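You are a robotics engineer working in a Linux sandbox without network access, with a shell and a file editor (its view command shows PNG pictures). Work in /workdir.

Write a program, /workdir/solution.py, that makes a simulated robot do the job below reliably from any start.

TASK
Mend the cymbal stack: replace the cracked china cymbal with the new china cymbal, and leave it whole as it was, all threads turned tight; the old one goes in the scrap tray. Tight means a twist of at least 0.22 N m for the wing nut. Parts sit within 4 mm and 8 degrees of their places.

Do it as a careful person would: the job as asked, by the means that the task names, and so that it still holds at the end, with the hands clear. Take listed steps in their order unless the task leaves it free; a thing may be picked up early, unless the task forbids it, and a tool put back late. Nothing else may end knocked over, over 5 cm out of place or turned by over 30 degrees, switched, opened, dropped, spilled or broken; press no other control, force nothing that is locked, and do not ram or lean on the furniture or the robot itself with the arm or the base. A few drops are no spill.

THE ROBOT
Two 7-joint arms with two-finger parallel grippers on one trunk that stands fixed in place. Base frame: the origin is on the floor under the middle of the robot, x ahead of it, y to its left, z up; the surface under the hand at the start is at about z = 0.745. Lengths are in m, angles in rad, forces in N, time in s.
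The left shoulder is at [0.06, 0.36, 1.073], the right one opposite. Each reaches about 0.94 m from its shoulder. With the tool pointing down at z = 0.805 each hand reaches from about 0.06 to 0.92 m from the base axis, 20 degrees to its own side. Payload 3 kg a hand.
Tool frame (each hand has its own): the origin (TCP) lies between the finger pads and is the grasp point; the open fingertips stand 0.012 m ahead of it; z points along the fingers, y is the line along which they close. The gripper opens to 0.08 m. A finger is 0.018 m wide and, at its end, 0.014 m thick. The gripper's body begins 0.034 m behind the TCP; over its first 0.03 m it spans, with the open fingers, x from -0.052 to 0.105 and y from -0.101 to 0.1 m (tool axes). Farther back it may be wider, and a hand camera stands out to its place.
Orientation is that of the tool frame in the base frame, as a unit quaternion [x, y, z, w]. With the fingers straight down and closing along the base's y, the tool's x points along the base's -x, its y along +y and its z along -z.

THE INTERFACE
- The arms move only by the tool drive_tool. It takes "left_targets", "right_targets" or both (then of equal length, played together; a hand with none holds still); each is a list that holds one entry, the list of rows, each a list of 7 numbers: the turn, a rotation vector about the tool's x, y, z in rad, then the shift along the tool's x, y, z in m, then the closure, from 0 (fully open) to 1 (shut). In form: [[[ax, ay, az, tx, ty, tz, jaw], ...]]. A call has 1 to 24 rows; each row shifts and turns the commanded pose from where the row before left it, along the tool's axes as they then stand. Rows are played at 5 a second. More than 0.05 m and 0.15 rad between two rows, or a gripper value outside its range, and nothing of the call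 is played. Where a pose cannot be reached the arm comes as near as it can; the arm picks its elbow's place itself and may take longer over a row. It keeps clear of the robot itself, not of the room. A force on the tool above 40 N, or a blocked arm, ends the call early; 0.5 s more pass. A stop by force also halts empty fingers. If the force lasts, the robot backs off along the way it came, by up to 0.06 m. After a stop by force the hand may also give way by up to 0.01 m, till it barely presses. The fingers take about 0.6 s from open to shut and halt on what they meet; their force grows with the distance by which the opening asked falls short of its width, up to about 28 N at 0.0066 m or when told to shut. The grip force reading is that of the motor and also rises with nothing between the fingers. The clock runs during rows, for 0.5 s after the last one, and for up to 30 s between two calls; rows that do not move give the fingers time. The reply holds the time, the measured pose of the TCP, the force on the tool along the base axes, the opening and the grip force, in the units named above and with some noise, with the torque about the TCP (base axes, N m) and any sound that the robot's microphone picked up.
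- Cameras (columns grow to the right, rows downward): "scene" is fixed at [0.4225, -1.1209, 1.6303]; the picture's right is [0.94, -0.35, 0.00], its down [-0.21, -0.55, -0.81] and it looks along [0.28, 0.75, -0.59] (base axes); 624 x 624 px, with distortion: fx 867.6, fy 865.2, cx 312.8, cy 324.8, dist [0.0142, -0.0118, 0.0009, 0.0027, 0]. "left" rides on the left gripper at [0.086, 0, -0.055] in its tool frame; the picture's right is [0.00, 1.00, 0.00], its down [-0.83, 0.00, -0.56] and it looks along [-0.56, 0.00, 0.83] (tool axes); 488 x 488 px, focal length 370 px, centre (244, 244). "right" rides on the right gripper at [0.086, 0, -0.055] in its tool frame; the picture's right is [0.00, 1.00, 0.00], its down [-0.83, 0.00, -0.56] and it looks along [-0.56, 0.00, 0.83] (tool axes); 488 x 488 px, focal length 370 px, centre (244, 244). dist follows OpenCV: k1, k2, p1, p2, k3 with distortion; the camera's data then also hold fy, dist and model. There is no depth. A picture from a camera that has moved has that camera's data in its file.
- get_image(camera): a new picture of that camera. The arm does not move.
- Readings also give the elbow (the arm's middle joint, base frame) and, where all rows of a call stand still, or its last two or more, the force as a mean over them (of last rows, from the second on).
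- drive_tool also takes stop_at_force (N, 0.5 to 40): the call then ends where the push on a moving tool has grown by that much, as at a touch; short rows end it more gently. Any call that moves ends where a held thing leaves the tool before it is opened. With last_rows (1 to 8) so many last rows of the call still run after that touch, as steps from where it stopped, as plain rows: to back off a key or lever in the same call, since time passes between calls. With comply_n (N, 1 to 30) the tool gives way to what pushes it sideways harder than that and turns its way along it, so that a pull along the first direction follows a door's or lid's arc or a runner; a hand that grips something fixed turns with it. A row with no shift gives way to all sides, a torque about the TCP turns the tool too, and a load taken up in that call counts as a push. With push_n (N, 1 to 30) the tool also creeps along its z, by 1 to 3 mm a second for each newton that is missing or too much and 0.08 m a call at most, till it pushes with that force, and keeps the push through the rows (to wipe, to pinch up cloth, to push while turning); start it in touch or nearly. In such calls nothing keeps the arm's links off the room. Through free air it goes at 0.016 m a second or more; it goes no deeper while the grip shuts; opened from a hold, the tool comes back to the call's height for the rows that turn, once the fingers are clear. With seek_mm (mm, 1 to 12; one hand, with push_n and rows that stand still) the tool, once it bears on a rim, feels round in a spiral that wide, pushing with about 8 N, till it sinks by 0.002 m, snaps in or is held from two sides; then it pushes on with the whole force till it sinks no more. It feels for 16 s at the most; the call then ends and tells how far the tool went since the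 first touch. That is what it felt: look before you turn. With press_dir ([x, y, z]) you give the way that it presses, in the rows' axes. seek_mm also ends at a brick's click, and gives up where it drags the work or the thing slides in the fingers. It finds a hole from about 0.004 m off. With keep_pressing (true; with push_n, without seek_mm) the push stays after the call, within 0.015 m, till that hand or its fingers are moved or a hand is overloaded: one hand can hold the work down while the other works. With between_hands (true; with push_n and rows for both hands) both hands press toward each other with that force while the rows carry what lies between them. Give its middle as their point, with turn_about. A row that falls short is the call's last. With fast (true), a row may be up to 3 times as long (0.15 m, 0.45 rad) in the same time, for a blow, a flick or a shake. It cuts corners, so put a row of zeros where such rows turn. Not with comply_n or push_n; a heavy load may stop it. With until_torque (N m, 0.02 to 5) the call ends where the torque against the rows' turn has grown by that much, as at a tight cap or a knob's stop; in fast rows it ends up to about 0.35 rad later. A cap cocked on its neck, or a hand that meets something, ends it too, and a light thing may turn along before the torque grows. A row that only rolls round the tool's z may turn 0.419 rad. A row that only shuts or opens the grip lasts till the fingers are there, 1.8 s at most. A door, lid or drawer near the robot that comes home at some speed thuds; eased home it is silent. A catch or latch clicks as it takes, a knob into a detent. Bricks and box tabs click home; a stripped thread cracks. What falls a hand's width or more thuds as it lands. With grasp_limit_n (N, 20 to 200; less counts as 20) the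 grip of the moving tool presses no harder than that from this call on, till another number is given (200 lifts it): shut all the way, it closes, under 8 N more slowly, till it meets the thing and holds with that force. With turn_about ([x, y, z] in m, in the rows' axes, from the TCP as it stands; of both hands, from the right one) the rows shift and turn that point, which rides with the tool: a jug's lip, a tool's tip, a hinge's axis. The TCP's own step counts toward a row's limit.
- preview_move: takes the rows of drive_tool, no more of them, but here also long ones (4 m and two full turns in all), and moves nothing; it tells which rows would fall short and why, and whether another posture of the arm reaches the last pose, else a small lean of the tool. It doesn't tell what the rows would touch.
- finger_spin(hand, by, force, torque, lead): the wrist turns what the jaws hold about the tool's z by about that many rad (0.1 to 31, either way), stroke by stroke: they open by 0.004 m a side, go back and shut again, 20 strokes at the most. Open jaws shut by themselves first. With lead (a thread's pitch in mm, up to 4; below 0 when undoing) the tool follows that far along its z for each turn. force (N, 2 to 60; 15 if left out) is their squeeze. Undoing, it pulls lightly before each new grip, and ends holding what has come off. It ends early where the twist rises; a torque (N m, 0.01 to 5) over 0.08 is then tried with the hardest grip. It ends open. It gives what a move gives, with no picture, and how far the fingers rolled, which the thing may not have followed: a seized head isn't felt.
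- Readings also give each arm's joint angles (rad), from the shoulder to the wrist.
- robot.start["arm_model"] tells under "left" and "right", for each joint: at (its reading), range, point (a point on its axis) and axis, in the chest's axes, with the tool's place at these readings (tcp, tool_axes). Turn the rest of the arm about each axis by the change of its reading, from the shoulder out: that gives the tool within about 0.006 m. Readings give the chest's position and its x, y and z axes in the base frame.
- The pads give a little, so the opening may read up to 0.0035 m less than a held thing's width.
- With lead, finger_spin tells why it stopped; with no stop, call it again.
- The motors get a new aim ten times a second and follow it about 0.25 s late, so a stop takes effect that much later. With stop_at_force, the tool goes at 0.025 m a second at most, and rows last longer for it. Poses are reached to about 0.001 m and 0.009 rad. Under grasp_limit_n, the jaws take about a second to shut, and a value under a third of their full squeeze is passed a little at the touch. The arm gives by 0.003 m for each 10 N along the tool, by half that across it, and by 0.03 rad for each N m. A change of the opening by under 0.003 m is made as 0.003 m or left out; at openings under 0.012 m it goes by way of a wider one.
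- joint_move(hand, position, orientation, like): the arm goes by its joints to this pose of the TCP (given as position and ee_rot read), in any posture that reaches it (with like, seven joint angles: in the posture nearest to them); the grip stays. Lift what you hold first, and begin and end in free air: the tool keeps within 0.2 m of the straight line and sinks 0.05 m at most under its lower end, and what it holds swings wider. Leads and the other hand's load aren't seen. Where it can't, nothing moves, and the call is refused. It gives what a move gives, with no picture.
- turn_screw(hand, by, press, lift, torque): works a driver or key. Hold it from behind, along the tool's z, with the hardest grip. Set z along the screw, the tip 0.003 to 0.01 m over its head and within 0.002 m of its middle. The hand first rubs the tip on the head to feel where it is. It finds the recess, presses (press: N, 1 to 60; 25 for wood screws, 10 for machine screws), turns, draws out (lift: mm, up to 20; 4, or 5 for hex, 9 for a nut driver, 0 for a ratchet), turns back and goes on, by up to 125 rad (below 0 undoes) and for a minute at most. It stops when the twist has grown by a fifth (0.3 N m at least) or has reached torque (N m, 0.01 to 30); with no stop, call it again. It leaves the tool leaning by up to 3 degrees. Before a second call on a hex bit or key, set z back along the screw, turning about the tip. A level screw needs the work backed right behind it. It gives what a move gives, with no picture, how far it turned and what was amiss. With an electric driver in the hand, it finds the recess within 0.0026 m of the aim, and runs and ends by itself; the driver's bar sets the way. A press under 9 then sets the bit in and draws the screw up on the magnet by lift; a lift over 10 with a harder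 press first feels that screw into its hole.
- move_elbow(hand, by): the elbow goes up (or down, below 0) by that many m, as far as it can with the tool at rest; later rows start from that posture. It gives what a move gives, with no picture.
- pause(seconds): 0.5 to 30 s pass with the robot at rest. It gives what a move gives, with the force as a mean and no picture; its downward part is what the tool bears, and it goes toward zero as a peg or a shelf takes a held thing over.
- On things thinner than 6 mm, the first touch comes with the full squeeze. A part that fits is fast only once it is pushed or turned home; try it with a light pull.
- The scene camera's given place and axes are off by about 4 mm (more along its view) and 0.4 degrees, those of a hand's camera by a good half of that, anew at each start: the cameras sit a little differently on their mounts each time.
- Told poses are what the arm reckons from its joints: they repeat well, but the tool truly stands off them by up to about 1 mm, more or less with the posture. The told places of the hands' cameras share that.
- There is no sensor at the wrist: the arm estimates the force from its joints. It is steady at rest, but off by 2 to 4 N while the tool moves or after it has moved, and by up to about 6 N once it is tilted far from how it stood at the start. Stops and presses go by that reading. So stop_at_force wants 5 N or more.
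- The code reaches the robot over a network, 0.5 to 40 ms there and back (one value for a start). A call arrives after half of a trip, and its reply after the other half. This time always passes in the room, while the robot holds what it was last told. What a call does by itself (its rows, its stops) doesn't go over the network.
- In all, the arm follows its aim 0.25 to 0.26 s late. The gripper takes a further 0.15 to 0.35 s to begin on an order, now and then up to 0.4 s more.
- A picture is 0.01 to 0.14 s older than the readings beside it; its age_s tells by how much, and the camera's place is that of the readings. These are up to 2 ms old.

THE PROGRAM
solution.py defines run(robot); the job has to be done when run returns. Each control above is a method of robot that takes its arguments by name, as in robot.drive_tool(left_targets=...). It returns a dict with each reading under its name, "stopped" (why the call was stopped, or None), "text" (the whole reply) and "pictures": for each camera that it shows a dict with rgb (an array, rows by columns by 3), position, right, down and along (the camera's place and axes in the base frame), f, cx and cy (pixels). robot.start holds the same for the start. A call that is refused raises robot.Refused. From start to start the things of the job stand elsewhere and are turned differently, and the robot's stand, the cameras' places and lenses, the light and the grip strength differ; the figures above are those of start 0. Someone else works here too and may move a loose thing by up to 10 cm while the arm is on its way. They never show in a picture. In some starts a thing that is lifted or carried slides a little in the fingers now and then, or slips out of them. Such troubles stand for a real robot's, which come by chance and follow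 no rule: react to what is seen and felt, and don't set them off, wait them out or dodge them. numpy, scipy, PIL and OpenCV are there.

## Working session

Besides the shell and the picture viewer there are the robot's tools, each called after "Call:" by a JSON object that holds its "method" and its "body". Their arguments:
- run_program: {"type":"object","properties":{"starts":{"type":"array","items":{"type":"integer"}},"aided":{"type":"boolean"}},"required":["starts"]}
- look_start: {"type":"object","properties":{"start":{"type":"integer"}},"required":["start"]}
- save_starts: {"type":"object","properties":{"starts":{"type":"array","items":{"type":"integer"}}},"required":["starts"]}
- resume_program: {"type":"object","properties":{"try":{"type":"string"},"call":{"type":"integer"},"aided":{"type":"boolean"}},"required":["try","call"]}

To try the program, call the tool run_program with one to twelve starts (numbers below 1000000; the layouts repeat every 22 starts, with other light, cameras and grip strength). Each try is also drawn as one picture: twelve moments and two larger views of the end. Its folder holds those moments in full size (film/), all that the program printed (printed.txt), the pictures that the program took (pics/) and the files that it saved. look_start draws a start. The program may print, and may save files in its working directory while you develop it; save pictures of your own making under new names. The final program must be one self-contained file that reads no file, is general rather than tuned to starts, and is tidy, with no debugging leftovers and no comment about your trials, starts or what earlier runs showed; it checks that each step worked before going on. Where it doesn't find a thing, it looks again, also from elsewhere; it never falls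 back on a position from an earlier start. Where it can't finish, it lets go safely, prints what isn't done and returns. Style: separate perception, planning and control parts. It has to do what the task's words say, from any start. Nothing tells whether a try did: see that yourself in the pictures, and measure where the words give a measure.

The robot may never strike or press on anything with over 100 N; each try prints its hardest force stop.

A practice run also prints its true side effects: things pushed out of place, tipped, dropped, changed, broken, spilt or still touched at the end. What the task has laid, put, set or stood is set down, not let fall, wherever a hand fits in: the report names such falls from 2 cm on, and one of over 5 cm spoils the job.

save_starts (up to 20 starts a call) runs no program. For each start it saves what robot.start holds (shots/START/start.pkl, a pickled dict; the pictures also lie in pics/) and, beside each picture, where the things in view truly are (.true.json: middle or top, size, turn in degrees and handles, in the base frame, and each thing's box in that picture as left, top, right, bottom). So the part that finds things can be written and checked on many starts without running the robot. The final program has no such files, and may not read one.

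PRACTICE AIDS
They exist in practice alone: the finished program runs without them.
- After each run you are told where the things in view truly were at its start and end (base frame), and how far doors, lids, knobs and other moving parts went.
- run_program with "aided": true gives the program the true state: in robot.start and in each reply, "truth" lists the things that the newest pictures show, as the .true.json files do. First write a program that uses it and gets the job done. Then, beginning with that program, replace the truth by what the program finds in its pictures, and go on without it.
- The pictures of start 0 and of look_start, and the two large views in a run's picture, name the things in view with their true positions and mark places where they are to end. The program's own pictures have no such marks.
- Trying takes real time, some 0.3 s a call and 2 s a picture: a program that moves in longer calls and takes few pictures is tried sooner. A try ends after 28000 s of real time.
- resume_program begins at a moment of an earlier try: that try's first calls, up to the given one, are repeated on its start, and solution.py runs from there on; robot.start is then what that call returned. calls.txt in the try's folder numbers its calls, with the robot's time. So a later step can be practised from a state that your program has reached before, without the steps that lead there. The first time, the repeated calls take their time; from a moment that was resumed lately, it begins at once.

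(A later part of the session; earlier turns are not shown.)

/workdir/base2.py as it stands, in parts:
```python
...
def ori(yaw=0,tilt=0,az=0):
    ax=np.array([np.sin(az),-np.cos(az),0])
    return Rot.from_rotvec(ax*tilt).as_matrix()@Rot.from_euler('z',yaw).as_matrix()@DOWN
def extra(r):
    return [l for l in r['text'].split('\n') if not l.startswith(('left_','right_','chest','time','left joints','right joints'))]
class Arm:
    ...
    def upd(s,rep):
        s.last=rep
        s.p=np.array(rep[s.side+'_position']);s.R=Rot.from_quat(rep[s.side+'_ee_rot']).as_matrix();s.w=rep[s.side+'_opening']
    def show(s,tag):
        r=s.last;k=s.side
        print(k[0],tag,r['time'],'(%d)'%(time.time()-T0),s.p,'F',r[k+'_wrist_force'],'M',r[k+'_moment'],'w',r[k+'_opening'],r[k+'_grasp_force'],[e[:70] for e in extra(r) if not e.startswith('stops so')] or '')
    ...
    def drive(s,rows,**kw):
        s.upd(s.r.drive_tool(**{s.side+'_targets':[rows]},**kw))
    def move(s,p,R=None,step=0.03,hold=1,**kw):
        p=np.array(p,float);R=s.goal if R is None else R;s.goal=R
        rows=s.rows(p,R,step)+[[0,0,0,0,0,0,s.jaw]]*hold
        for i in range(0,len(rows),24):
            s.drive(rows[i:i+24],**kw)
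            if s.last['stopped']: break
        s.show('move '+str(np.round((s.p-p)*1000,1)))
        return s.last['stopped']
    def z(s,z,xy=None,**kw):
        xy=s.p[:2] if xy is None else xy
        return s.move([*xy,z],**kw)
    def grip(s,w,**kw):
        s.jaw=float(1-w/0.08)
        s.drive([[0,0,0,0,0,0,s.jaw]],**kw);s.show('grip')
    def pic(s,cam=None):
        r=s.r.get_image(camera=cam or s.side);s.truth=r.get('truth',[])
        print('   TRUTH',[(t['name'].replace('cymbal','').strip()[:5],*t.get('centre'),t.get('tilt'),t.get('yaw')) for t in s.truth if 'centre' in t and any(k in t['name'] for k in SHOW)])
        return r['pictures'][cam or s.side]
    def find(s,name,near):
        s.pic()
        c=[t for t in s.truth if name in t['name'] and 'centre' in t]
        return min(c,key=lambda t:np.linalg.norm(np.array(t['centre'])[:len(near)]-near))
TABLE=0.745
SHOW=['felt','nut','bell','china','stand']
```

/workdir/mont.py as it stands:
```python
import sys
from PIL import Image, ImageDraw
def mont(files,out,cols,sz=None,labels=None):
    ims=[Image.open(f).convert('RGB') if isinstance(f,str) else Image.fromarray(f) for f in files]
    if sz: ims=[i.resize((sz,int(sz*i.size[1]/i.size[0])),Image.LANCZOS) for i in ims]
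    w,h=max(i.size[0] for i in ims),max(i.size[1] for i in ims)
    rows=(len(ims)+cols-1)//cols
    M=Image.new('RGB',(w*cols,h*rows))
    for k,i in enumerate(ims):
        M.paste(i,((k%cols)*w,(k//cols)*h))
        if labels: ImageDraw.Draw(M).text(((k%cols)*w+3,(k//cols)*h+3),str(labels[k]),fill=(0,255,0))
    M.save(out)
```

Call:
{"method": "resume_program", "body": {"try": "006_start2", "call": 26, "aided": true}}

```text
start 2: the program crashed; ended at 261 s after 26 calls; force stops 0; side effects: cs felt is still touched; picture: runs/008_start2/film.png
truly, at the start (base frame, m): cymbal felt middle [0.835, 0.195, 0.845], turned -90.0 degrees; new china cymbal middle [0.86, -0.05, 0.796], turned -90.0 degrees; small bell cymbal middle [0.835, 0.195, 0.823], turned -90.0 degrees; wing nut middle [0.835, 0.195, 0.865], turned -90.0 degrees; cracked china cymbal middle [0.835, 0.195, 0.801], turned -90.0 degrees; scrap top [0.915, -0.277, 0.758], turned -90.0 degrees
truly, at the end (base frame, m): cymbal felt middle [0.835, 0.195, 0.826], turned -90.0 degrees; new china cymbal middle [0.86, -0.05, 0.795], turned -90.0 degrees; cracked china cymbal middle [0.835, 0.195, 0.801], turned -90.0 degrees; scrap top [0.915, -0.277, 0.758], turned -90.0 degrees; table cymbal stand middle [0.835, 0.195, 0.81], turned -90.0 degrees; cymbal kit board middle [0.9, -0.05, 0.783], turned -90.0 degrees; yellow band t-shirt middle [1.012, 0.458, 0.78], its own corners (two of the hem, then the upper outer ends) [[1.054, 0.484, 0.746], [1.015, 0.447, 0.746], [0.899, 0.485, 0.746], [0.982, 0.494, 0.746]], the middle of its top edge [0.98, 0.479, 0.803], 16% lying open; scrap tray middle [0.915, -0.277, 0.766], turned -90.0 degrees
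0.0702 0.0 
   TRUTH [('small', 0.835, 0.195, 0.823, 0, -90.0), ('table', 0.835, 0.195, 0.81, 0, -90.0)]
l move [-0.5  0.4 -0.5] 240.3 (21) [0.8345 0.1954 0.8345] F [2.1, -0.1, 0.7] M [0.09, 0.32, 0.18] w 0.0702 0.0 
l grip 241.9 (24) [0.8346 0.1954 0.8346] F [2.1, -0.2, 0.8] M [0.1, 0.37, 0.18] w 0.0486 43.7 
l move [-0.3  0.4  0.2] 245.6 (28) [0.8347 0.1954 0.9052] F [1.7, -0.7, 0.1] M [0.12, 0.32, -0.01] w 0.0486 43.5 
   TRUTH [('small', 0.835, 0.196, 0.894, 1, -90.0), ('table', 0.835, 0.195, 0.81, 0, -90.0)]
l move [-0.5 -0.8 -1. ] 248.5 (32) [0.7045 0.4942 0.9042] F [2.6, 0.3, -0.6] M [0.1, 0.35, 0.05] w 0.0486 44.0 
l move [ 0.9 -0.1 -0.3] 250.2 (34) [0.7059 0.4949 0.7777] F [0.7, 0.0, -1.1] M [0.23, 0.28, 0.11] w 0.0486 44.2 
l move [0.4 0.8 7.6] 251.6 (36) [0.7054 0.4958 0.7696] F [1.4, -0.8, -0.2] M [0.3, 0.15, 0.15] w 0.0486 43.6 ['stopped in row 4 (left hand): the force on the tool changed by as much']
l grip 252.7 (36) [0.7059 0.4948 0.7693] F [1.6, -0.5, 0.1] M [0.18, 0.19, 0.14] w 0.0705 0.1 
l move [-0.1  0.9  0.3] 253.8 (37) [0.7049 0.4959 0.8203] F [1.0, 0.6, 0.5] M [0.16, 0.14, 0.15] w 0.0705 0.1 
l move [-1.9 -0.9 -0.9] 256.9 (39) [0.8331 0.1941 0.8991] F [1.0, 0.6, -0.7] M [0.1, 0.23, 0.12] w 0.0705 0.0 
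l move [ 1.   0.7 -0.3] 257.8 (39) [0.836  0.1957 0.8807] F [0.0, 0.5, -0.3] M [0.02, 0.2, 0.2] w 0.0705 0.1 
   TRUTH [('felt', 0.835, 0.195, 0.825, 0, -90.0), ('felt', 0.684, 0.365, 0.754, 0, -90.0), ('table', 0.835, 0.195, 0.81, 0, -90.0)]
l move [ 0.3 -0.6  1.8] 258.9 (41) [0.8353 0.1944 0.8328] F [1.4, -2.1, 2.3] M [0.39, 0.21, 0.24] w 0.0705 0.1 
l grip 260.2 (45) [0.8353 0.1945 0.8326] F [2.0, -1.2, 3.2] M [0.35, 0.28, 0.17] w 0.0321 5.2 
l move [ -0.3  -0.1 -61.2] 260.7 (46) [0.8347 0.1949 0.8338] F [1.4, -0.5, 0.6] M [0.31, 0.22, 0.03] w 0.0321 6.0 ['stopped in row 1 (left hand): the held thing left the tool; the comman']
Traceback (most recent call last):
  File "solution.py", line 66, in run
    take(L,S,0.831,'felt',0.895,w=0.032);put(L,park['f2'],TABLE+0.015)
    ~~~~^^^^^^^^^^^^^^^^^^^^^^^^^^^^^^^^
  File "solution.py", line 62, in take
    A.z(z,xy);A.grip(w);assert not A.z(clear,xy,step=0.005,stop_at_force=8);A.pic()
                               ^^^^^^^^^^^^^^^^^^^^^^^^^^^^^^^^^^^^^^^^^^^^
AssertionError
```

```bash
cd /workdir; cat runs/008_start2/calls.txt | sed -n 43,53p; cat base2.py > solution.py; cat >> solution.py <<'E'
def run(robot):
    L=Arm(robot,'left');L.jaw=1-0.07/0.08;L.goal=ori(0);R=Arm(robot,'right')
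    S=np.array([0.835,0.195])
    H=S+[-0.165,-0.14]
    park={'nut':S+[-0.15,0.08],'f1':S+[-0.15,0.17],'f2':S+[-0.04,0.22],'bell':S+[-0.13,0.30]}
    TL=0.63;D=0.004
    def mv(A,*a,**k):
        for i in range(4):
            st=A.move(*a,**k)
            if not(st and 'held thing' in st): break
        return st
    def off(A,xy):
        h=A.goal[:2,2];return np.array(xy)-D*h/max(np.linalg.norm(h),0.3)
    def put(A,xy,z,R=None,w=0.07,up=0.05):
        if R is not None: A.goal=R
        xy=off(A,xy)
        mv(A,[*xy,A.p[2]]);mv(A,[*xy,z+0.008]);assert mv(A,[*xy,z-0.008],step=0.004,stop_at_force=5);A.grip(w);mv(A,[*xy,z+up])
    def take(A,xy,z,name,clear,R=None,w=0):
        if R is not None: A.goal=R
        mv(A,[*off(A,xy),max(A.p[2],0.90)]);mv(A,[*off(A,xy),z+0.05]);SHOW[:]=[name.split()[0],'stand'];t=A.find(name,xy if name!='felt' else [*xy,z]);xy=off(A,t['centre'][:2])
        assert not mv(A,[*xy,z],step=0.005,stop_at_force=6);A.grip(w);assert not mv(A,[*xy,clear],step=0.005,stop_at_force=8);A.pic()
    L.move([*(S-[0.1,0]),0.93],ori(-1.6));L.move(L.p,ori(-np.pi));L.move(L.p,ori(-np.pi,TL));print(L.last['left_joint angles'],L.last['left_elbow'])
    take(L,S,0.834,'felt',0.895,w=0.032);put(L,park['f2'],TABLE+0.018)
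    take(L,S,0.8185,'cracked',0.91);put(L,H,TABLE+0.0325)
    L.z(0.90);L.move([*S,0.90]);L.pic();L.move([S[0]-0.1,S[1]+0.25,0.95]);L.pic()
    R.move([0.6,-0.3,0.95],ori(1.6));R.move(R.p,ori(np.pi));R.move(R.p,ori(np.pi+0.3,TL,0.3));print(R.last['right_joint angles'],R.last['right_elbow'])
    take(R,H,TABLE+0.0325,'cracked',0.85)
    tray=S+[0.08,-0.472]
    R.move([H[0],-0.25,0.85]);put(R,tray,0.758+0.0325,ori(np.pi+0.1,TL,0.1));R.pic()
    N=S+[0.025,-0.245]
    az=np.arctan2(N[1]+0.36,N[0]-0.06)
    take(R,N,0.8135,'new china',0.87,ori(az+np.pi,TL,az));put(R,H,TABLE+0.0325)
    R.z(0.95);R.move([0.6,-0.35,1.0])
    def mount(z,clear):
        xy=off(L,S)
        mv(L,[*(xy-[0.11,0]),clear]);L.pic()
        mv(L,[*xy,clear]);L.pic();mv(L,[*xy,z-0.005],step=0.004,stop_at_force=5);L.pic();assert L.p[2]<z+0.003;L.grip(0.07);L.z(0.90)
    take(L,H,TABLE+0.0325,'new china',0.91);mount(0.8185,0.91)
    take(L,park['f2'],TABLE+0.018,'felt',0.895,w=0.032);mount(0.834,0.895)
    take(L,park['bell'],TABLE+0.0285,'bell',0.905);mount(0.8385,0.905)
    take(L,park['f1'],TABLE+0.018,'felt',0.895,w=0.032);mount(0.854,0.895)
    L.move([*(S-[0.1,0]),0.93]);L.move(L.p,ori(-np.pi))
    take(L,park['nut'],TABLE+0.017,'nut',0.895)
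    L.move([*S,0.895]);L.pic();L.z(0.872,S,step=0.004,stop_at_force=6);L.pic()
E
```

```text
43 250.2 s drive_tool
44 251.6 s drive_tool
45 252.7 s drive_tool
46 253.8 s drive_tool
47 256.9 s drive_tool
48 257.8 s drive_tool
49 257.8 s get_image
50 258.9 s drive_tool
51 260.2 s drive_tool
52 260.7 s drive_tool
```

Call:
{"method": "resume_program", "body": {"try": "008_start2", "call": 47, "aided": true}}

```text
start 2: the program ran to its end; ended at 492 s after 142 calls; force stops 0; side effects: cs nut is still touched; picture: runs/009_start2/film.png
truly, at the start (base frame, m): cymbal felt middle [0.835, 0.195, 0.845], turned -90.0 degrees; new china cymbal middle [0.86, -0.05, 0.796], turned -90.0 degrees; small bell cymbal middle [0.835, 0.195, 0.823], turned -90.0 degrees; wing nut middle [0.835, 0.195, 0.865], turned -90.0 degrees; cracked china cymbal middle [0.835, 0.195, 0.801], turned -90.0 degrees; scrap top [0.915, -0.277, 0.758], turned -90.0 degrees
truly, at the end (base frame, m): cymbal felt middle [0.836, 0.195, 0.845], turned -90.0 degrees; new china cymbal middle [0.834, 0.195, 0.801], turned -91.0 degrees; small bell cymbal middle [0.835, 0.195, 0.823], turned -90.0 degrees; wing nut middle [0.835, 0.195, 0.873], turned -92.0 degrees; cracked china cymbal middle [0.917, -0.277, 0.773], turned -102.0 degrees; scrap top [0.915, -0.277, 0.758], turned -90.0 degrees; table cymbal stand middle [0.835, 0.195, 0.81], turned -90.0 degrees; cymbal kit board middle [0.9, -0.05, 0.783], turned -90.0 degrees; yellow band t-shirt middle [1.012, 0.458, 0.78], its own corners (two of the hem, then the upper outer ends) [[1.054, 0.484, 0.746], [1.015, 0.447, 0.746], [0.899, 0.485, 0.746], [0.982, 0.494, 0.746]], the middle of its top edge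 [0.98, 0.479, 0.803], 16% lying open; scrap tray middle [0.915, -0.277, 0.766], turned -90.0 degrees
, 0.45, 0.04] w 0.0327 3.0 
   TRUTH [('felt', 0.686, 0.366, 0.885, 0, -90.0), ('table', 0.835, 0.195, 0.81, 0, -90.0)]
l move [ 0.7 -0.3 -0.3] 463.9 (249) [0.7217 0.1947 0.8947] F [2.1, -1.6, 2.6] M [0.34, 0.52, 0.08] w 0.0327 2.7 
   TRUTH [('felt', 0.835, 0.195, 0.825, 0, -90.0), ('felt', 0.727, 0.195, 0.885, 0, -90.0), ('table', 0.835, 0.195, 0.81, 0, -90.0)]
l move [-0.5  1.   0.2] 465.4 (251) [0.8305 0.196  0.8952] F [2.2, -0.9, 1.9] M [0.33, 0.61, 0.01] w 0.0324 1.9 
   TRUTH [('felt', 0.836, 0.196, 0.885, 0, -90.0), ('table', 0.835, 0.195, 0.81, 0, -90.0)]
l move [ 0.7 -0.4  3.2] 468.6 (259) [0.8317 0.1946 0.8522] F [3.6, -0.2, 2.0] M [0.13, 0.68, 0.07] w 0.0324 1.6 ['stopped in row 13 (left hand): the force on the tool changed by as muc']
   TRUTH [('felt', 0.836, 0.195, 0.845, 0, -90.0), ('table', 0.835, 0.195, 0.81, 0, -90.0)]
l grip 469.7 (262) [0.8317 0.1945 0.8528] F [4.0, -0.7, 2.8] M [0.24, 0.69, 0.1] w 0.0697 0.1 
l move [-0.4  0.6  0.6] 470.8 (263) [0.8313 0.1951 0.9006] F [2.3, -1.7, 2.3] M [0.41, 0.61, 0.05] w 0.0697 0.1 
l move [-0.4 -0.3  0. ] 472.3 (264) [0.7346 0.1947 0.93  ] F [2.9, -0.8, 2.9] M [0.34, 0.62, -0.02] w 0.0697 0.0 
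l move [ 0.3  0.1 -0.8] 474.2 (265) [0.7349 0.1948 0.9292] F [1.5, 0.4, 1.4] M [0.18, 0.3, 0.21] w 0.0697 0.1 
l move [ 0.1 -0.2  0.6] 475.8 (266) [0.6851 0.2748 0.9298] F [1.9, 0.1, 1.1] M [0.14, 0.4, 0.01] w 0.0697 0.0 
l move [0.1 0.5 0.2] 477.2 (267) [0.6851 0.2755 0.8122] F [1.2, -0.9, 0.9] M [0.23, 0.2, 0.04] w 0.0697 0.0 
   TRUTH [('wing ', 0.685, 0.276, 0.756, 0, -92.0), ('table', 0.835, 0.195, 0.81, 0, -90.0)]
l move [ 0.7 -0.3 -0.3] 480.2 (269) [0.6857 0.2757 0.7617] F [1.9, 0.0, 1.4] M [0.2, 0.26, 0.07] w 0.0697 0.0 
l grip 481.8 (271) [0.6858 0.2757 0.7618] F [1.8, -0.3, 1.7] M [0.15, 0.26, 0.07] w 0.0443 44.2 
l move [ 0.4 -0.6 -1.5] 488.4 (278) [0.6854 0.2754 0.8935] F [2.0, -0.8, 0.2] M [0.19, 0.37, 0.04] w 0.0443 44.2 
   TRUTH [('wing ', 0.685, 0.276, 0.888, 1, -93.0), ('table', 0.835, 0.195, 0.81, 0, -90.0)]
l move [ 0.1 -0.1 -0.4] 490.3 (280) [0.8351 0.1949 0.8946] F [0.8, -0.5, 1.1] M [0.31, 0.25, 0.11] w 0.0443 43.4 
   TRUTH [('wing ', 0.834, 0.195, 0.889, 0, -93.0), ('table', 0.835, 0.195, 0.81, 0, -90.0)]
l move [ 0.6 -0.6  6.2] 492.1 (284) [0.8356 0.1944 0.8782] F [2.9, -1.1, 0.8] M [-0.03, 0.19, 0.11] w 0.0443 44.1 ['stopped in row 6 (left hand): the force on the tool changed by as much']
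   TRUTH [('wing ', 0.835, 0.195, 0.873, 0, -92.0), ('table', 0.835, 0.195, 0.81, 0, -90.0)]
```

```bash
cd /workdir; grep -E "stopped|TRUTH|grip|^\[" runs/009_start2/printed.txt | sed 's/, (.table.*//; s/stopped in row//; s/the force on the tool changed.*/touch/; s/M \[[^]]*\]//' | head -75 | cut -c1-140; python3 -c "
from mont import *
import glob
f=sorted(glob.glob('runs/009_start2/pics/*.png'))
f=[x for x in f if '000_' not in x]
print(len(f))
mont(f[:24],'m1.png',6,325,[x[-14:] for x in f])"
```

```text
[0.044, 0.485, 0.127, 1.953, -1.077, 0.159, -1.979] [0.2791, 0.3401, 1.314]
   TRUTH [('felt', 0.835, 0.195, 0.825, 0, -90.0), ('felt', 0.684, 0.365, 0.754, 0, -90.0)
l grip 272.0 (51) [0.8303 0.1946 0.8355] F [2.7, -2.2, 1.6]  w 0.0313 2.7 
   TRUTH [('felt', 0.836, 0.196, 0.883, 3, -89.0), ('felt', 0.684, 0.365, 0.754, 0, -90.0)
l move [ 0.6 -0.   9.9] 280.6 (64) [0.7916 0.415  0.7649] F [2.2, 0.0, 0.4]  w 0.0316 2.1 [' 4 (left hand): touch
l grip 281.9 (65) [0.791  0.4147 0.7646] F [2.8, -0.3, 0.7]  w 0.0705 0.0 
   TRUTH [('crack', 0.835, 0.195, 0.801, 0, -90.0)
l grip 291.3 (73) [0.8307 0.1951 0.8181] F [1.7, -0.4, 2.0]  w 0.0483 44.0 
   TRUTH [('crack', 0.836, 0.196, 0.892, 0, -90.0)
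l move [ 0.  -0.7  7.3] 301.2 (85) [0.666  0.0543 0.7768] F [0.3, -1.4, 1.9]  w 0.0483 43.7 [' 5 (left hand): touch
l grip 302.3 (86) [0.6669 0.0549 0.7771] F [1.3, -1.7, 1.5]  w 0.0702 0.1 
   TRUTH [('crack', 0.671, 0.055, 0.76, 0, -90.0)
   TRUTH [('crack', 0.671, 0.055, 0.76, 0, -90.0)
[-0.937, 0.19, 1.079, 2.594, 0.276, -0.169, -3.648] [0.1768, -0.3961, 1.3759]
   TRUTH [('crack', 0.671, 0.055, 0.76, 0, -90.0)
r grip 328.9 (105) [0.6671 0.0537 0.7772] F [-1.6, -3.2, -1.0]  w 0.0494 43.9 
   TRUTH [('crack', 0.672, 0.056, 0.832, 0, -90.0)
r move [ 0.8 -0.4  7.8] 340.6 (117) [ 0.9118 -0.2778  0.7903] F [-3.6, -1.5, -0.3]  w 0.0494 43.0 [' 5 (right hand): touch
r grip 341.7 (118) [ 0.9118 -0.2778  0.7903] F [-2.8, -1.4, -0.3]  w 0.0705 0.1 
   TRUTH [('crack', 0.917, -0.277, 0.773, 0, -102.0)
   TRUTH [('new c', 0.86, -0.05, 0.796, 0, -90.0)
r grip 351.1 (126) [ 0.857  -0.0514  0.8135] F [-0.5, -2.8, -0.4]  w 0.0494 43.9 
   TRUTH [('new c', 0.859, -0.05, 0.852, 0, -91.0)
r move [ 0.9 -0.2  8. ] 359.4 (136) [0.6672 0.0534 0.7775] F [-1.7, -3.6, -0.8]  w 0.0494 43.7 [' 5 (right hand): touch
r grip 360.5 (136) [0.6663 0.0531 0.7774] F [-1.9, -3.5, -1.1]  w 0.0702 0.1 
   TRUTH [('new c', 0.67, 0.054, 0.76, 0, -91.0)
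l grip 377.1 (148) [0.6661 0.0543 0.7774] F [2.0, -0.9, 2.7]  w 0.0483 44.0 
   TRUTH [('new c', 0.669, 0.055, 0.893, 0, -91.0)
   TRUTH [('new c', 0.725, 0.196, 0.893, 0, -91.0)
   TRUTH [('new c', 0.834, 0.195, 0.893, 0, -91.0)
l move [-0.6 -0.7  4.3] 393.5 (170) [0.8304 0.1943 0.8178] F [1.4, 0.6, 1.7]  w 0.0483 44.0 [' 2 (left hand): touch
   TRUTH [('new c', 0.834, 0.195, 0.801, 0, -91.0)
l grip 394.6 (173) [0.8303 0.1942 0.8178] F [1.6, 0.4, 1.2]  w 0.0702 0.0 
   TRUTH [('felt', 0.795, 0.415, 0.754, 0, -90.0), ('felt', 0.684, 0.365, 0.754, 0, -90.0)
l grip 403.5 (179) [0.7911 0.4152 0.7639] F [2.1, -1.7, 1.4]  w 0.0319 4.0 [' 1 (left hand): the held thing left the tool; the comman']
   TRUTH [('felt', 0.796, 0.416, 0.885, 0, -90.0), ('felt', 0.684, 0.365, 0.754, 0, -90.0)
   TRUTH [('felt', 0.835, 0.195, 0.805, 0, -90.0), ('felt', 0.726, 0.195, 0.885, 0, -90.0), ('felt', 0.684, 0.365, 0.754, 0, -90.0)
   TRUTH [('felt', 0.836, 0.196, 0.885, 0, -90.0), ('felt', 0.684, 0.365, 0.754, 0, -90.0)
l move [-0.7 -0.3  5.4] 418.0 (201) [0.8303 0.1947 0.8344] F [1.0, -2.2, 1.9]  w 0.0316 2.2 [' 18 (left hand): touch
   TRUTH [('felt', 0.835, 0.195, 0.825, 0, -90.0), ('felt', 0.684, 0.365, 0.754, 0, -90.0)
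l grip 419.1 (204) [0.8303 0.1947 0.8343] F [1.1, -1.9, 1.6]  w 0.0697 0.1 
   TRUTH [('small', 0.706, 0.496, 0.758, 0, -90.0)
l grip 429.3 (211) [0.702  0.4952 0.7737] F [2.1, -0.7, 2.6]  w 0.0481 43.7 
   TRUTH [('small', 0.707, 0.496, 0.89, 1, -90.0)
   TRUTH [('small', 0.725, 0.195, 0.891, 0, -90.0)
   TRUTH [('small', 0.834, 0.196, 0.889, 0, -90.0)
l move [ 0.  -0.5  5. ] 444.9 (230) [0.831  0.1945 0.8385] F [2.1, -1.4, 4.1]  w 0.0481 43.9 [' 19 (left hand): touch
   TRUTH [('small', 0.835, 0.195, 0.823, 0, -90.0)
l grip 446.0 (232) [0.8309 0.1945 0.8384] F [2.5, -1.3, 2.1]  w 0.0699 0.0 
   TRUTH [('felt', 0.684, 0.365, 0.754, 0, -90.0)
l grip 455.1 (238) [0.6795 0.365  0.7635] F [2.6, -2.0, 3.2]  w 0.0327 2.1 
   TRUTH [('felt', 0.686, 0.366, 0.885, 0, -90.0)
   TRUTH [('felt', 0.835, 0.195, 0.825, 0, -90.0), ('felt', 0.727, 0.195, 0.885, 0, -90.0)
   TRUTH [('felt', 0.836, 0.196, 0.885, 0, -90.0)
l move [ 0.7 -0.4  3.2] 468.6 (259) [0.8317 0.1946 0.8522] F [3.6, -0.2, 2.0]  w 0.0324 1.6 [' 13 (left hand): touch
   TRUTH [('felt', 0.836, 0.195, 0.845, 0, -90.0)
l grip 469.7 (262) [0.8317 0.1945 0.8528] F [4.0, -0.7, 2.8]  w 0.0697 0.1 
   TRUTH [('wing ', 0.685, 0.276, 0.756, 0, -92.0)
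l grip 481.8 (271) [0.6858 0.2757 0.7618] F [1.8, -0.3, 1.7]  w 0.0443 44.2 
   TRUTH [('wing ', 0.685, 0.276, 0.888, 1, -93.0)
   TRUTH [('wing ', 0.834, 0.195, 0.889, 0, -93.0)
l move [ 0.6 -0.6  6.2] 492.1 (284) [0.8356 0.1944 0.8782] F [2.9, -1.1, 0.8]  w 0.0443 44.1 [' 6 (left hand): touch
   TRUTH [('wing ', 0.835, 0.195, 0.873, 0, -92.0)
35
```

View /workdir/m1.png

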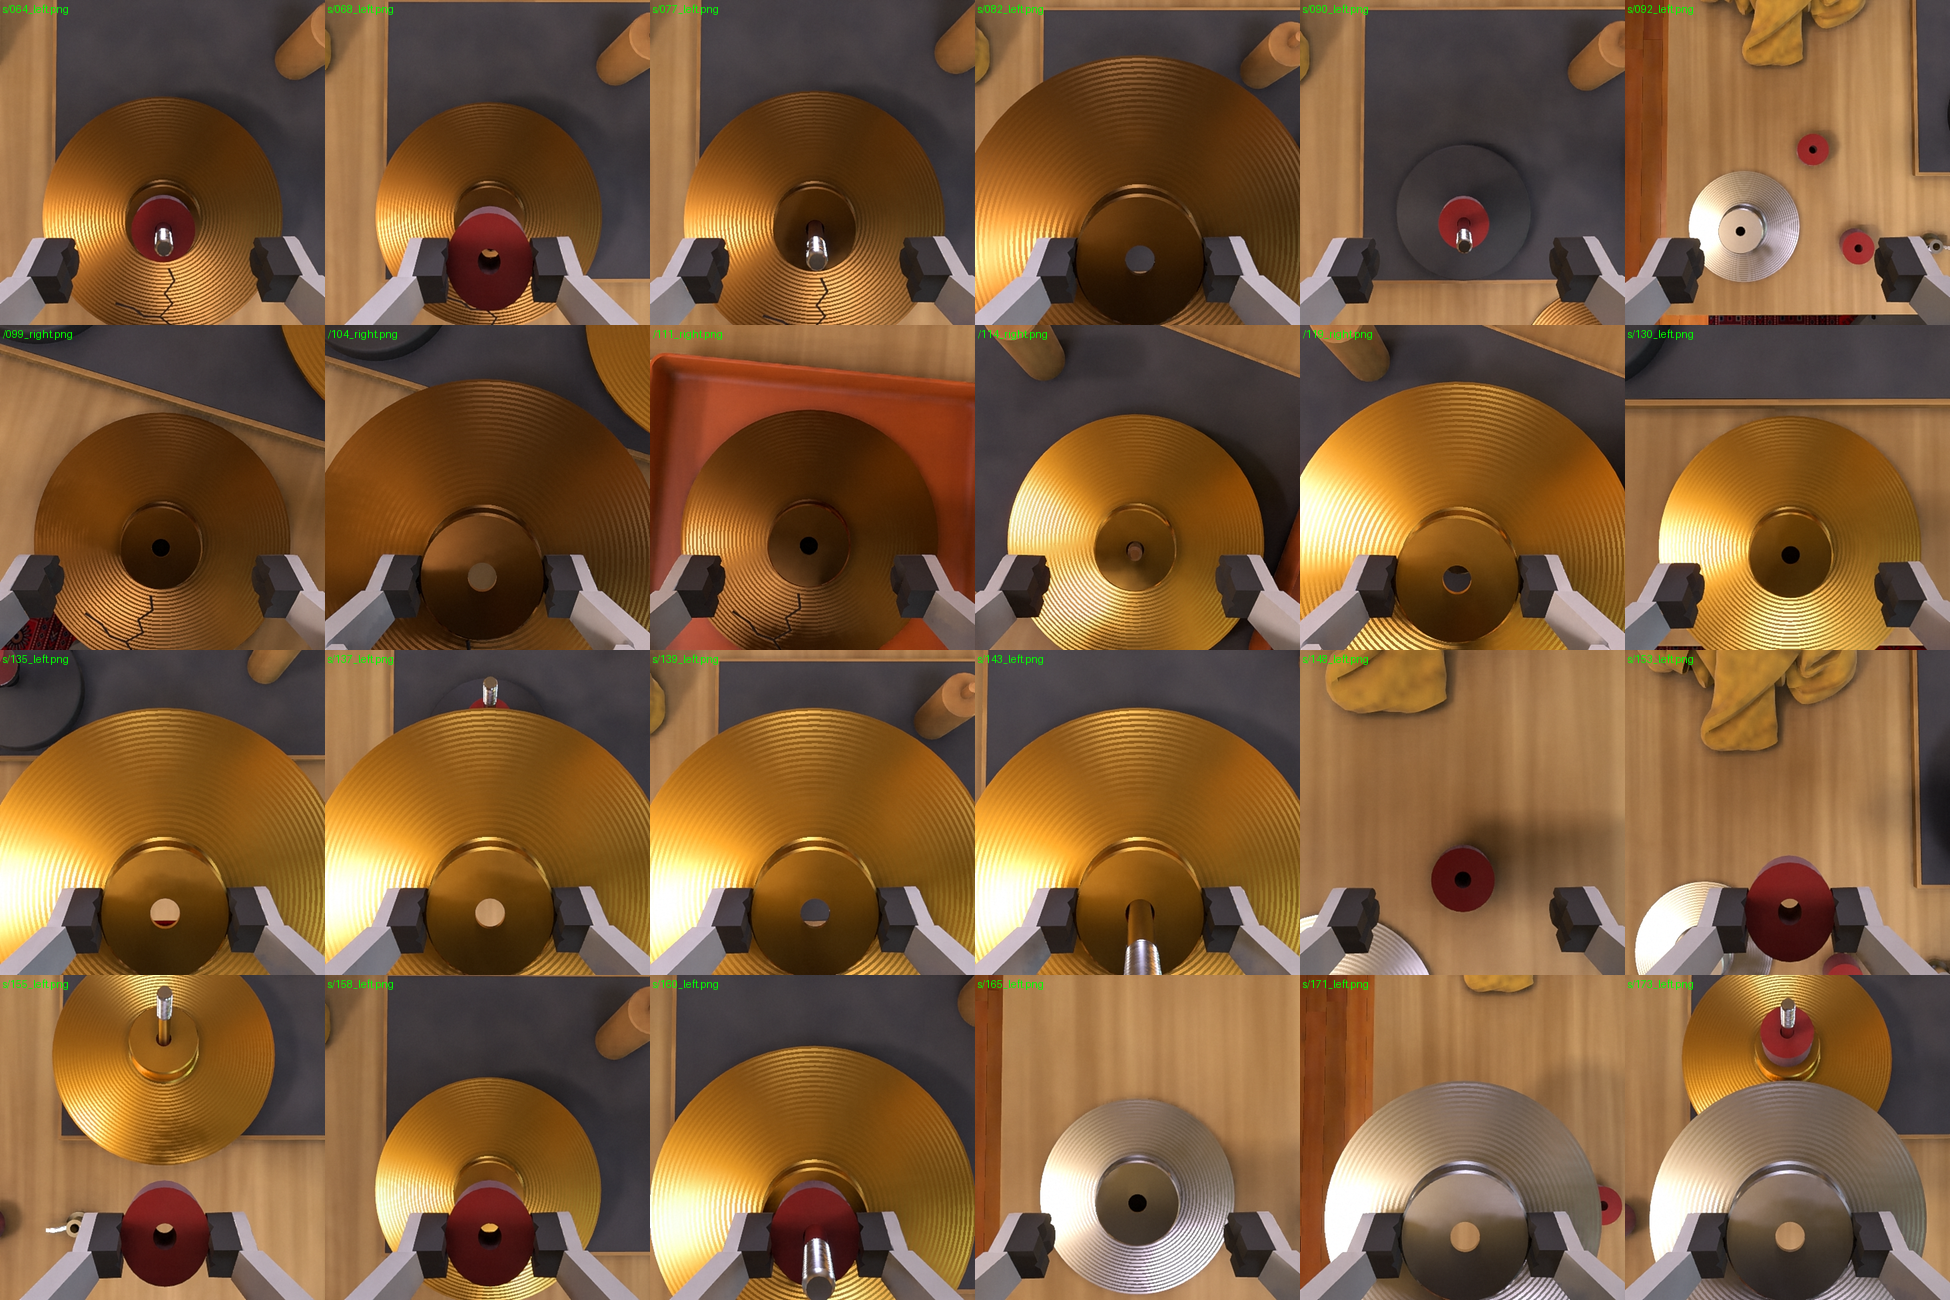

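```bash
cd /workdir; tail -3 runs/009_start2/calls.txt; cat base2.py > solution.py; cat >> solution.py <<'E'
def run(robot):
    L=Arm(robot,'left');L.jaw=1;L.goal=ori(-np.pi)
    S=np.array([0.835,0.195]);SHOW[:]=['nut','stand']
    print(L.last['left_joint angles'])
    def roll(a,dz,n=8,**kw):
        L.drive([[0,0,a/n,0,0,dz/n,L.jaw]]*n,**kw);L.show('roll')
    L.grip(0.058);roll(-np.pi,0);print(L.last['left_joint angles']);L.pic()
    for i in range(9):
        L.move([*S,0.8785-i*0.000625],ori(0),hold=0)
        L.grip(0);roll(np.pi,0.000625);L.grip(0.058);roll(-np.pi,0)
        if i%2==0:L.pic()
    for i in range(6):
        r=robot.finger_spin(hand='left',by=12.56,force=20,lead=1.25,torque=0.35);L.upd(r);L.show('spin');print(extra(r));L.pic()
        if r['stopped']: break
    pickle.dump(r,open('last.pkl','wb'))
E
```

```text
187 490.3 s get_image
188 492.1 s drive_tool
189 492.1 s get_image
```

Call:
{"method": "resume_program", "body": {"try": "009_start2", "call": 189, "aided": true}}

```text
start 2: the program ran to its end; ended at 665 s after 57 calls; force stops 0; side effects: cs nut is still touched; picture: runs/010_start2/film.png
truly, at the start (base frame, m): cymbal felt middle [0.835, 0.195, 0.845], turned -90.0 degrees; new china cymbal middle [0.86, -0.05, 0.796], turned -90.0 degrees; small bell cymbal middle [0.835, 0.195, 0.823], turned -90.0 degrees; wing nut middle [0.835, 0.195, 0.865], turned -90.0 degrees; cracked china cymbal middle [0.835, 0.195, 0.801], turned -90.0 degrees; scrap top [0.915, -0.277, 0.758], turned -90.0 degrees
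truly, at the end (base frame, m): cymbal felt middle [0.835, 0.196, 0.844], turned -92.0 degrees; new china cymbal middle [0.833, 0.196, 0.8], turned -92.0 degrees; small bell cymbal middle [0.835, 0.197, 0.822], turned -91.0 degrees; wing nut middle [0.835, 0.195, 0.864], turned -89.0 degrees; cracked china cymbal middle [0.917, -0.277, 0.773], turned -102.0 degrees; scrap top [0.915, -0.277, 0.758], turned -90.0 degrees; table cymbal stand middle [0.835, 0.195, 0.81], turned -91.0 degrees; cymbal kit board middle [0.9, -0.05, 0.783], turned -90.0 degrees; yellow band t-shirt middle [1.012, 0.458, 0.78], its own corners (two of the hem, then the upper outer ends) [[1.054, 0.484, 0.746], [1.015, 0.447, 0.746], [0.899, 0.485, 0.746], [0.982, 0.494, 0.746]], the middle of its top edge [0.98, 0.479, 0.803], 16% lying open; scrap tray middle [0.915, -0.277, 0.766], turned -90.0 degrees
0.12] w 0.0443 43.7 
l grip 541.3 (389) [0.8342 0.1947 0.8749] F [0.6, -0.4, 0.7] M [0.29, 0.08, 0.05] w 0.0583 0.1 
l roll 543.5 (391) [0.8363 0.1945 0.8747] F [2.3, -0.3, 1.2] M [0.23, 0.33, 0.21] w 0.0583 0.0 
l move [-0.3  0.3 -0. ] 544.1 (392) [0.8347 0.1953 0.8747] F [0.9, -0.6, 2.0] M [0.29, 0.19, 0.17] w 0.0583 0.2 
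l grip 545.8 (397) [0.8345 0.1948 0.8743] F [4.9, -3.2, 2.7] M [0.26, 0.34, 0.1] w 0.0443 44.2 
l roll 547.9 (405) [0.8349 0.1946 0.8736] F [8.6, -3.6, 1.1] M [0.21, 0.22, 0.05] w 0.0443 44.5 
l grip 549.8 (410) [0.8351 0.1945 0.8735] F [1.0, -0.7, 1.2] M [0.15, 0.24, 0.06] w 0.0583 0.0 
l roll 551.9 (412) [0.8348 0.1957 0.8743] F [2.3, -0.3, 2.6] M [0.18, 0.23, 0.04] w 0.0583 0.1 
   TRUTH [('wing ', 0.835, 0.195, 0.868, 0, 86.0), ('table', 0.835, 0.195, 0.81, 0, -90.0)]
l move [-0.7 -1.1 -0. ] 552.6 (413) [0.8343 0.1939 0.8741] F [2.3, 1.2, 1.9] M [0.04, 0.58, 0.13] w 0.0583 0.0 
l grip 555.0 (419) [0.8346 0.1948 0.8726] F [2.7, -0.5, -0.9] M [0.18, 0.49, 0.09] w 0.0459 43.5 
l roll 557.1 (427) [0.8351 0.1947 0.8722] F [-1.3, 1.4, 0.5] M [0.16, 0.25, 0.07] w 0.0459 43.5 
l grip 558.7 (429) [0.8339 0.1944 0.8721] F [1.3, -1.0, 0.5] M [0.32, 0.08, 0.21] w 0.0578 0.0 
l roll 560.9 (431) [0.8349 0.1942 0.8731] F [1.9, -0.2, 0.2] M [0.16, 0.41, 0.08] w 0.0578 0.0 
l move [-0.7  0.1 -0.5] 561.5 (431) [0.8343 0.1951 0.873 ] F [1.7, -0.5, 1.0] M [0.2, 0.32, 0.05] w 0.0578 0.1 
l grip 563.2 (436) [0.8344 0.1947 0.873 ] F [-2.7, -1.5, 1.9] M [0.3, 0.23, 0.05] w 0.0443 44.1 
l roll 565.3 (445) [0.8354 0.1948 0.8723] F [7.7, -1.6, 1.3] M [0.16, 0.25, 0.1] w 0.0443 44.2 
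l grip 567.2 (450) [0.8355 0.1948 0.8722] F [0.0, -0.6, 1.1] M [0.31, 0.13, 0.09] w 0.0583 0.0 
l roll 569.4 (452) [0.8348 0.1947 0.872 ] F [1.5, -1.4, 0.9] M [0.33, 0.29, 0.04] w 0.0583 0.0 
   TRUTH [('wing ', 0.835, 0.195, 0.867, 0, 86.0), ('table', 0.835, 0.195, 0.81, 0, -90.0)]
l spin 615.0 (562) [0.8346 0.1948 0.8691] F [1.7, 0.2, 1.4] M [0.08, 0.36, 0.02] w 0.0699 0.2 ['fingers rolled: 12.566', 'strokes: 5']
['fingers rolled: 12.566', 'strokes: 5']
   TRUTH [('wing ', 0.835, 0.195, 0.864, 0, 86.0), ('table', 0.835, 0.195, 0.81, 0, -90.0)]
l spin 664.7 (671) [0.8347 0.1941 0.8666] F [2.6, -0.5, 0.9] M [0.1, 0.34, 0.1] w 0.0221 44.4 ['fingers rolled: 3.857', 'strokes: 4', 'stopped: the grip shut on nothing']
['fingers rolled: 3.857', 'strokes: 4', 'stopped: the grip shut on nothing']
   TRUTH [('wing ', 0.835, 0.195, 0.864, 0, -89.0), ('table', 0.835, 0.195, 0.81, 0, -91.0)]
```

```bash
cd /workdir; head -24 runs/010_start2/printed.txt | cut -c1-150; tail -8 runs/010_start2/calls.txt; python3 -c "
from mont import *
import glob
f=sorted(glob.glob('runs/010_start2/pics/*.png'))
f=[x for x in f if '000_' not in x]
print(len(f))
mont(f[-4:],'m1.png',4,None,[x[-14:] for x in f[-4:]])"
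```

```text
[-0.023, 1.133, 0.489, 0.857, -0.469, 1.236, -2.775]
l grip 493.2 (273) [0.8352 0.1955 0.8785] F [0.2, -0.1, 0.6] M [0.06, 0.18, 0.16] w 0.0583 0.1 
l roll 495.4 (275) [0.8352 0.1949 0.8784] F [0.6, 0.3, -0.2] M [0.06, 0.25, 0.18] w 0.0583 0.1 
[0.188, 1.073, 0.042, 0.88, -0.04, 1.189, 0.232]
   TRUTH [('wing ', 0.835, 0.195, 0.873, 0, -93.0), ('table', 0.835, 0.195, 0.81, 0, -90.0)]
l move [-0.4  0.6  0.4] 496.1 (276) [0.8346 0.1956 0.8789] F [1.0, 0.2, 0.2] M [0.09, 0.29, 0.14] w 0.0583 0.1 
l grip 497.7 (280) [0.8347 0.1943 0.879 ] F [-0.4, -1.6, 0.7] M [0.03, 0.4, 0.11] w 0.0443 43.7 
l roll 499.8 (289) [0.8355 0.1944 0.8784] F [4.2, -2.5, 1.6] M [0.15, 0.27, 0.01] w 0.0443 44.3 
l grip 501.4 (293) [0.8355 0.1944 0.8784] F [0.4, 1.2, 1.7] M [0.11, 0.21, -0.02] w 0.0583 0.1 
l roll 503.6 (295) [0.8345 0.1948 0.8785] F [0.6, -1.2, -0.1] M [0.32, 0.23, 0.1] w 0.0583 0.1 
   TRUTH [('wing ', 0.835, 0.195, 0.872, 0, 87.0), ('table', 0.835, 0.195, 0.81, 0, -90.0)]
l move [ 0.2  0.6 -0.5] 504.3 (296) [0.8352 0.1956 0.8774] F [0.4, -0.8, 0.0] M [0.4, 0.25, 0.15] w 0.0583 0.0 
l grip 505.9 (300) [0.8354 0.1946 0.8773] F [-1.7, -3.7, 0.4] M [0.26, 0.12, 0.12] w 0.0443 43.9 
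l roll 508.0 (309) [0.8348 0.1946 0.877 ] F [-3.0, -2.4, 0.4] M [0.08, 0.18, 0.2] w 0.0443 43.9 
l grip 509.5 (313) [0.8348 0.1947 0.877 ] F [0.3, -0.2, 0.5] M [0.3, 0.26, 0.15] w 0.0583 0.1 
l roll 511.6 (314) [0.8355 0.1956 0.877 ] F [0.9, -0.1, 0.8] M [0.04, 0.36, 0.12] w 0.0583 0.0 
l move [-0.3 -0.3 -0.3] 512.3 (315) [0.8347 0.1947 0.8769] F [1.7, -0.5, 0.2] M [0.14, 0.38, 0.1] w 0.0583 0.1 
l grip 513.9 (320) [0.8348 0.1943 0.8771] F [1.0, -1.2, 0.6] M [0.2, 0.28, 0.16] w 0.0443 43.8 
l roll 516.1 (329) [0.8351 0.1946 0.8763] F [1.5, -2.7, 0.5] M [0.15, 0.15, 0.19] w 0.0443 43.5 
l grip 517.0 (333) [0.835  0.1951 0.8765] F [2.3, -0.6, 0.8] M [0.25, 0.33, 0.05] w 0.0583 0.0 
l roll 519.3 (334) [0.8352 0.1953 0.8763] F [0.6, -0.2, 0.3] M [0.2, 0.19, 0.0] w 0.0583 0.2 
   TRUTH [('wing ', 0.835, 0.195, 0.871, 0, 87.0), ('table', 0.835, 0.195, 0.81, 0, -90.0)]
l move [-0.7 -0.1 -0.5] 520.0 (335) [0.8343 0.1949 0.8761] F [1.1, 0.2, 1.2] M [0.07, 0.31, 0.08] w 0.0583 0.0 
l grip 521.6 (340) [0.8344 0.1944 0.8761] F [1.1, -0.4, 1.7] M [0.14, 0.33, 0.07] w 0.0443 43.6 
239 565.3 s drive_tool
240 567.2 s drive_tool
241 569.4 s drive_tool
242 569.4 s get_image
243 615.0 s finger_spin
244 615.0 s get_image
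245 664.7 s finger_spin
246 664.7 s get_image
9
```

View /workdir/m1.png

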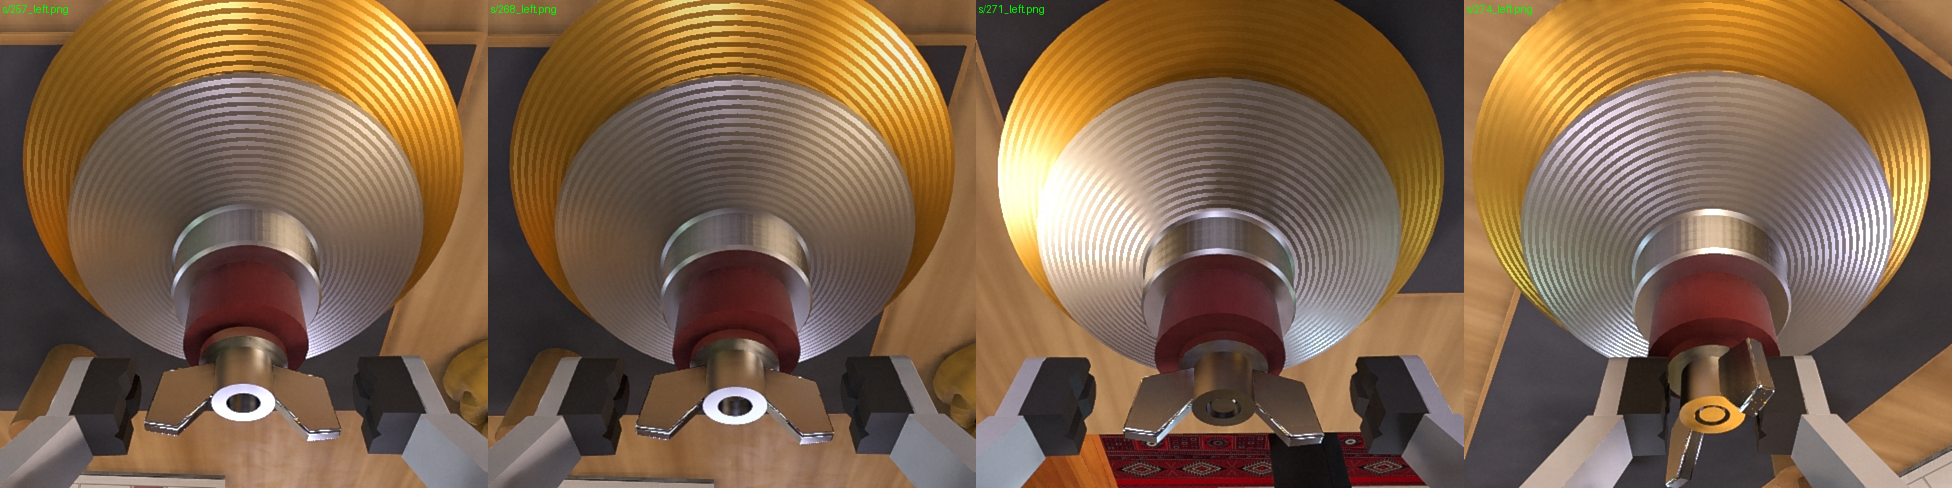

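```bash
cd /workdir; cat base2.py > solution.py; cat >> solution.py <<'E'
def run(robot):
    L=Arm(robot,'left');L.jaw=1-0.07/0.08
    S=np.array([0.835,0.195]);SHOW[:]=['nut','stand']
    def yaw(): return np.degrees(np.arctan2(-L.R[1,0],-L.R[0,0]))
    print(L.last['left_joint angles'],yaw())
    def roll(a,dz,n=8,hold=0,**kw):
        L.drive([[0,0,a/n,0,0,dz/n,L.jaw]]*n+[[0,0,0,0,0,0,L.jaw]]*hold,**kw);L.show('roll %.1f'%yaw())
    L.move([*S,0.8715],ori(-np.pi/2));L.move([*S,0.8715],ori(0));L.move([*S,0.8715],ori(np.pi/2-0.07))
    L.grip(0);L.pic()
    for i in range(24):
        roll(0.2,0.00004,n=1,hold=3)
        if i%3==2:L.pic()
E
```

```text
(no output)
```

Call:
{"method": "resume_program", "body": {"try": "010_start2", "call": 244, "aided": true}}

```text
start 2: the program ran to its end; ended at 658 s after 37 calls; force stops 0; side effects: cs nut is still touched; picture: runs/011_start2/film.png
truly, at the start (base frame, m): cymbal felt middle [0.835, 0.195, 0.845], turned -90.0 degrees; new china cymbal middle [0.86, -0.05, 0.796], turned -90.0 degrees; small bell cymbal middle [0.835, 0.195, 0.823], turned -90.0 degrees; wing nut middle [0.835, 0.195, 0.865], turned -90.0 degrees; cracked china cymbal middle [0.835, 0.195, 0.801], turned -90.0 degrees; scrap top [0.915, -0.277, 0.758], turned -90.0 degrees
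truly, at the end (base frame, m): cymbal felt middle [0.835, 0.196, 0.844], turned -91.0 degrees; new china cymbal middle [0.834, 0.196, 0.799], turned -91.0 degrees; small bell cymbal middle [0.835, 0.197, 0.822], turned -91.0 degrees; wing nut middle [0.835, 0.196, 0.864], turned 172.0 degrees; cracked china cymbal middle [0.917, -0.277, 0.773], turned -102.0 degrees; scrap top [0.915, -0.277, 0.758], turned -90.0 degrees; table cymbal stand middle [0.835, 0.196, 0.81], turned -90.0 degrees; cymbal kit board middle [0.9, -0.05, 0.783], turned -90.0 degrees; yellow band t-shirt middle [1.012, 0.458, 0.78], its own corners (two of the hem, then the upper outer ends) [[1.054, 0.484, 0.746], [1.015, 0.447, 0.746], [0.899, 0.485, 0.746], [0.982, 0.494, 0.746]], the middle of its top edge [0.98, 0.479, 0.803], 16% lying open; scrap tray middle [0.915, -0.277, 0.766], turned -90.0 degrees
g ', 0.835, 0.195, 0.864, 0, 18.0), ('table', 0.835, 0.195, 0.81, 0, -90.0)]
l roll 5.8 636.0 (327) [0.8355 0.1948 0.8705] F [6.6, -1.9, 1.9] M [0.2, 0.56, 0.0] w 0.0138 44.3 
l roll -5.8 637.3 (332) [0.8355 0.1947 0.8705] F [4.7, -1.4, 0.1] M [0.07, 0.2, 0.01] w 0.0138 44.0 
l roll -17.0 638.6 (337) [0.8354 0.1945 0.8704] F [4.5, -3.8, 1.9] M [0.43, 0.3, 0.03] w 0.0138 44.2 
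   TRUTH [('wing ', 0.835, 0.195, 0.864, 0, -17.0), ('table', 0.835, 0.195, 0.81, 0, -90.0)]
l roll -28.7 639.9 (342) [0.8354 0.1944 0.8704] F [-0.4, -2.6, 0.8] M [0.11, 0.21, 0.08] w 0.0138 44.3 
l roll -40.2 641.2 (346) [0.8353 0.1943 0.8704] F [1.0, -2.8, 1.5] M [0.24, 0.3, 0.03] w 0.0138 44.1 
l roll -51.7 642.5 (351) [0.8354 0.1942 0.8704] F [1.0, -2.7, 1.3] M [0.24, 0.29, -0.02] w 0.0138 44.1 
   TRUTH [('wing ', 0.835, 0.195, 0.864, 0, -51.0), ('table', 0.835, 0.195, 0.81, 0, -90.0)]
l roll -63.3 643.8 (356) [0.8353 0.1941 0.8704] F [1.4, -3.1, 1.0] M [0.13, 0.38, 0.0] w 0.0138 43.8 
l roll -74.5 645.1 (361) [0.8352 0.1941 0.8704] F [-0.1, -1.2, -0.5] M [0.02, 0.21, 0.07] w 0.0138 43.6 
l roll -86.2 646.5 (365) [0.835  0.1941 0.8703] F [0.8, -2.8, 0.4] M [0.23, 0.37, 0.05] w 0.0138 44.4 
   TRUTH [('wing ', 0.835, 0.195, 0.864, 0, -86.0), ('table', 0.835, 0.195, 0.81, 0, -90.0)]
l roll -97.5 647.8 (371) [0.8345 0.194  0.8703] F [0.2, -2.1, 1.0] M [0.18, 0.33, -0.01] w 0.0138 44.3 
l roll -109.0 649.1 (376) [0.8344 0.1941 0.8702] F [-0.9, -2.9, -1.0] M [0.17, 0.21, 0.0] w 0.0138 44.3 
l roll -120.4 650.4 (380) [0.8342 0.1942 0.8702] F [0.3, -3.1, 1.3] M [0.29, 0.28, -0.05] w 0.0138 43.7 
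   TRUTH [('wing ', 0.835, 0.196, 0.864, 0, -120.0), ('table', 0.835, 0.196, 0.81, 0, -90.0)]
l roll -131.8 651.7 (385) [0.8342 0.1944 0.8702] F [-3.8, -4.5, 1.3] M [0.38, 0.28, 0.13] w 0.0138 43.4 
l roll -143.4 653.0 (389) [0.8342 0.1948 0.8702] F [0.9, -4.0, 0.3] M [0.26, 0.28, 0.08] w 0.0138 44.0 
l roll -154.7 654.3 (394) [0.8342 0.1949 0.8702] F [-1.4, -0.3, 0.3] M [0.06, 0.33, 0.15] w 0.0138 44.3 
   TRUTH [('wing ', 0.835, 0.196, 0.864, 0, -154.0), ('table', 0.835, 0.196, 0.81, 0, -90.0)]
l roll -166.3 655.6 (399) [0.8342 0.1951 0.8702] F [-2.2, -0.3, 0.7] M [0.16, 0.12, 0.01] w 0.0138 44.3 
l roll -177.7 656.9 (403) [0.8343 0.1953 0.8702] F [-3.2, -0.8, 0.6] M [0.17, 0.24, 0.24] w 0.0138 43.9 
l roll 171.1 658.2 (408) [0.8343 0.1954 0.8701] F [-1.8, -2.1, 1.3] M [0.24, 0.4, 0.32] w 0.0138 44.2 
   TRUTH [('wing ', 0.835, 0.196, 0.864, 0, 172.0), ('table', 0.835, 0.196, 0.81, 0, -90.0)]
```

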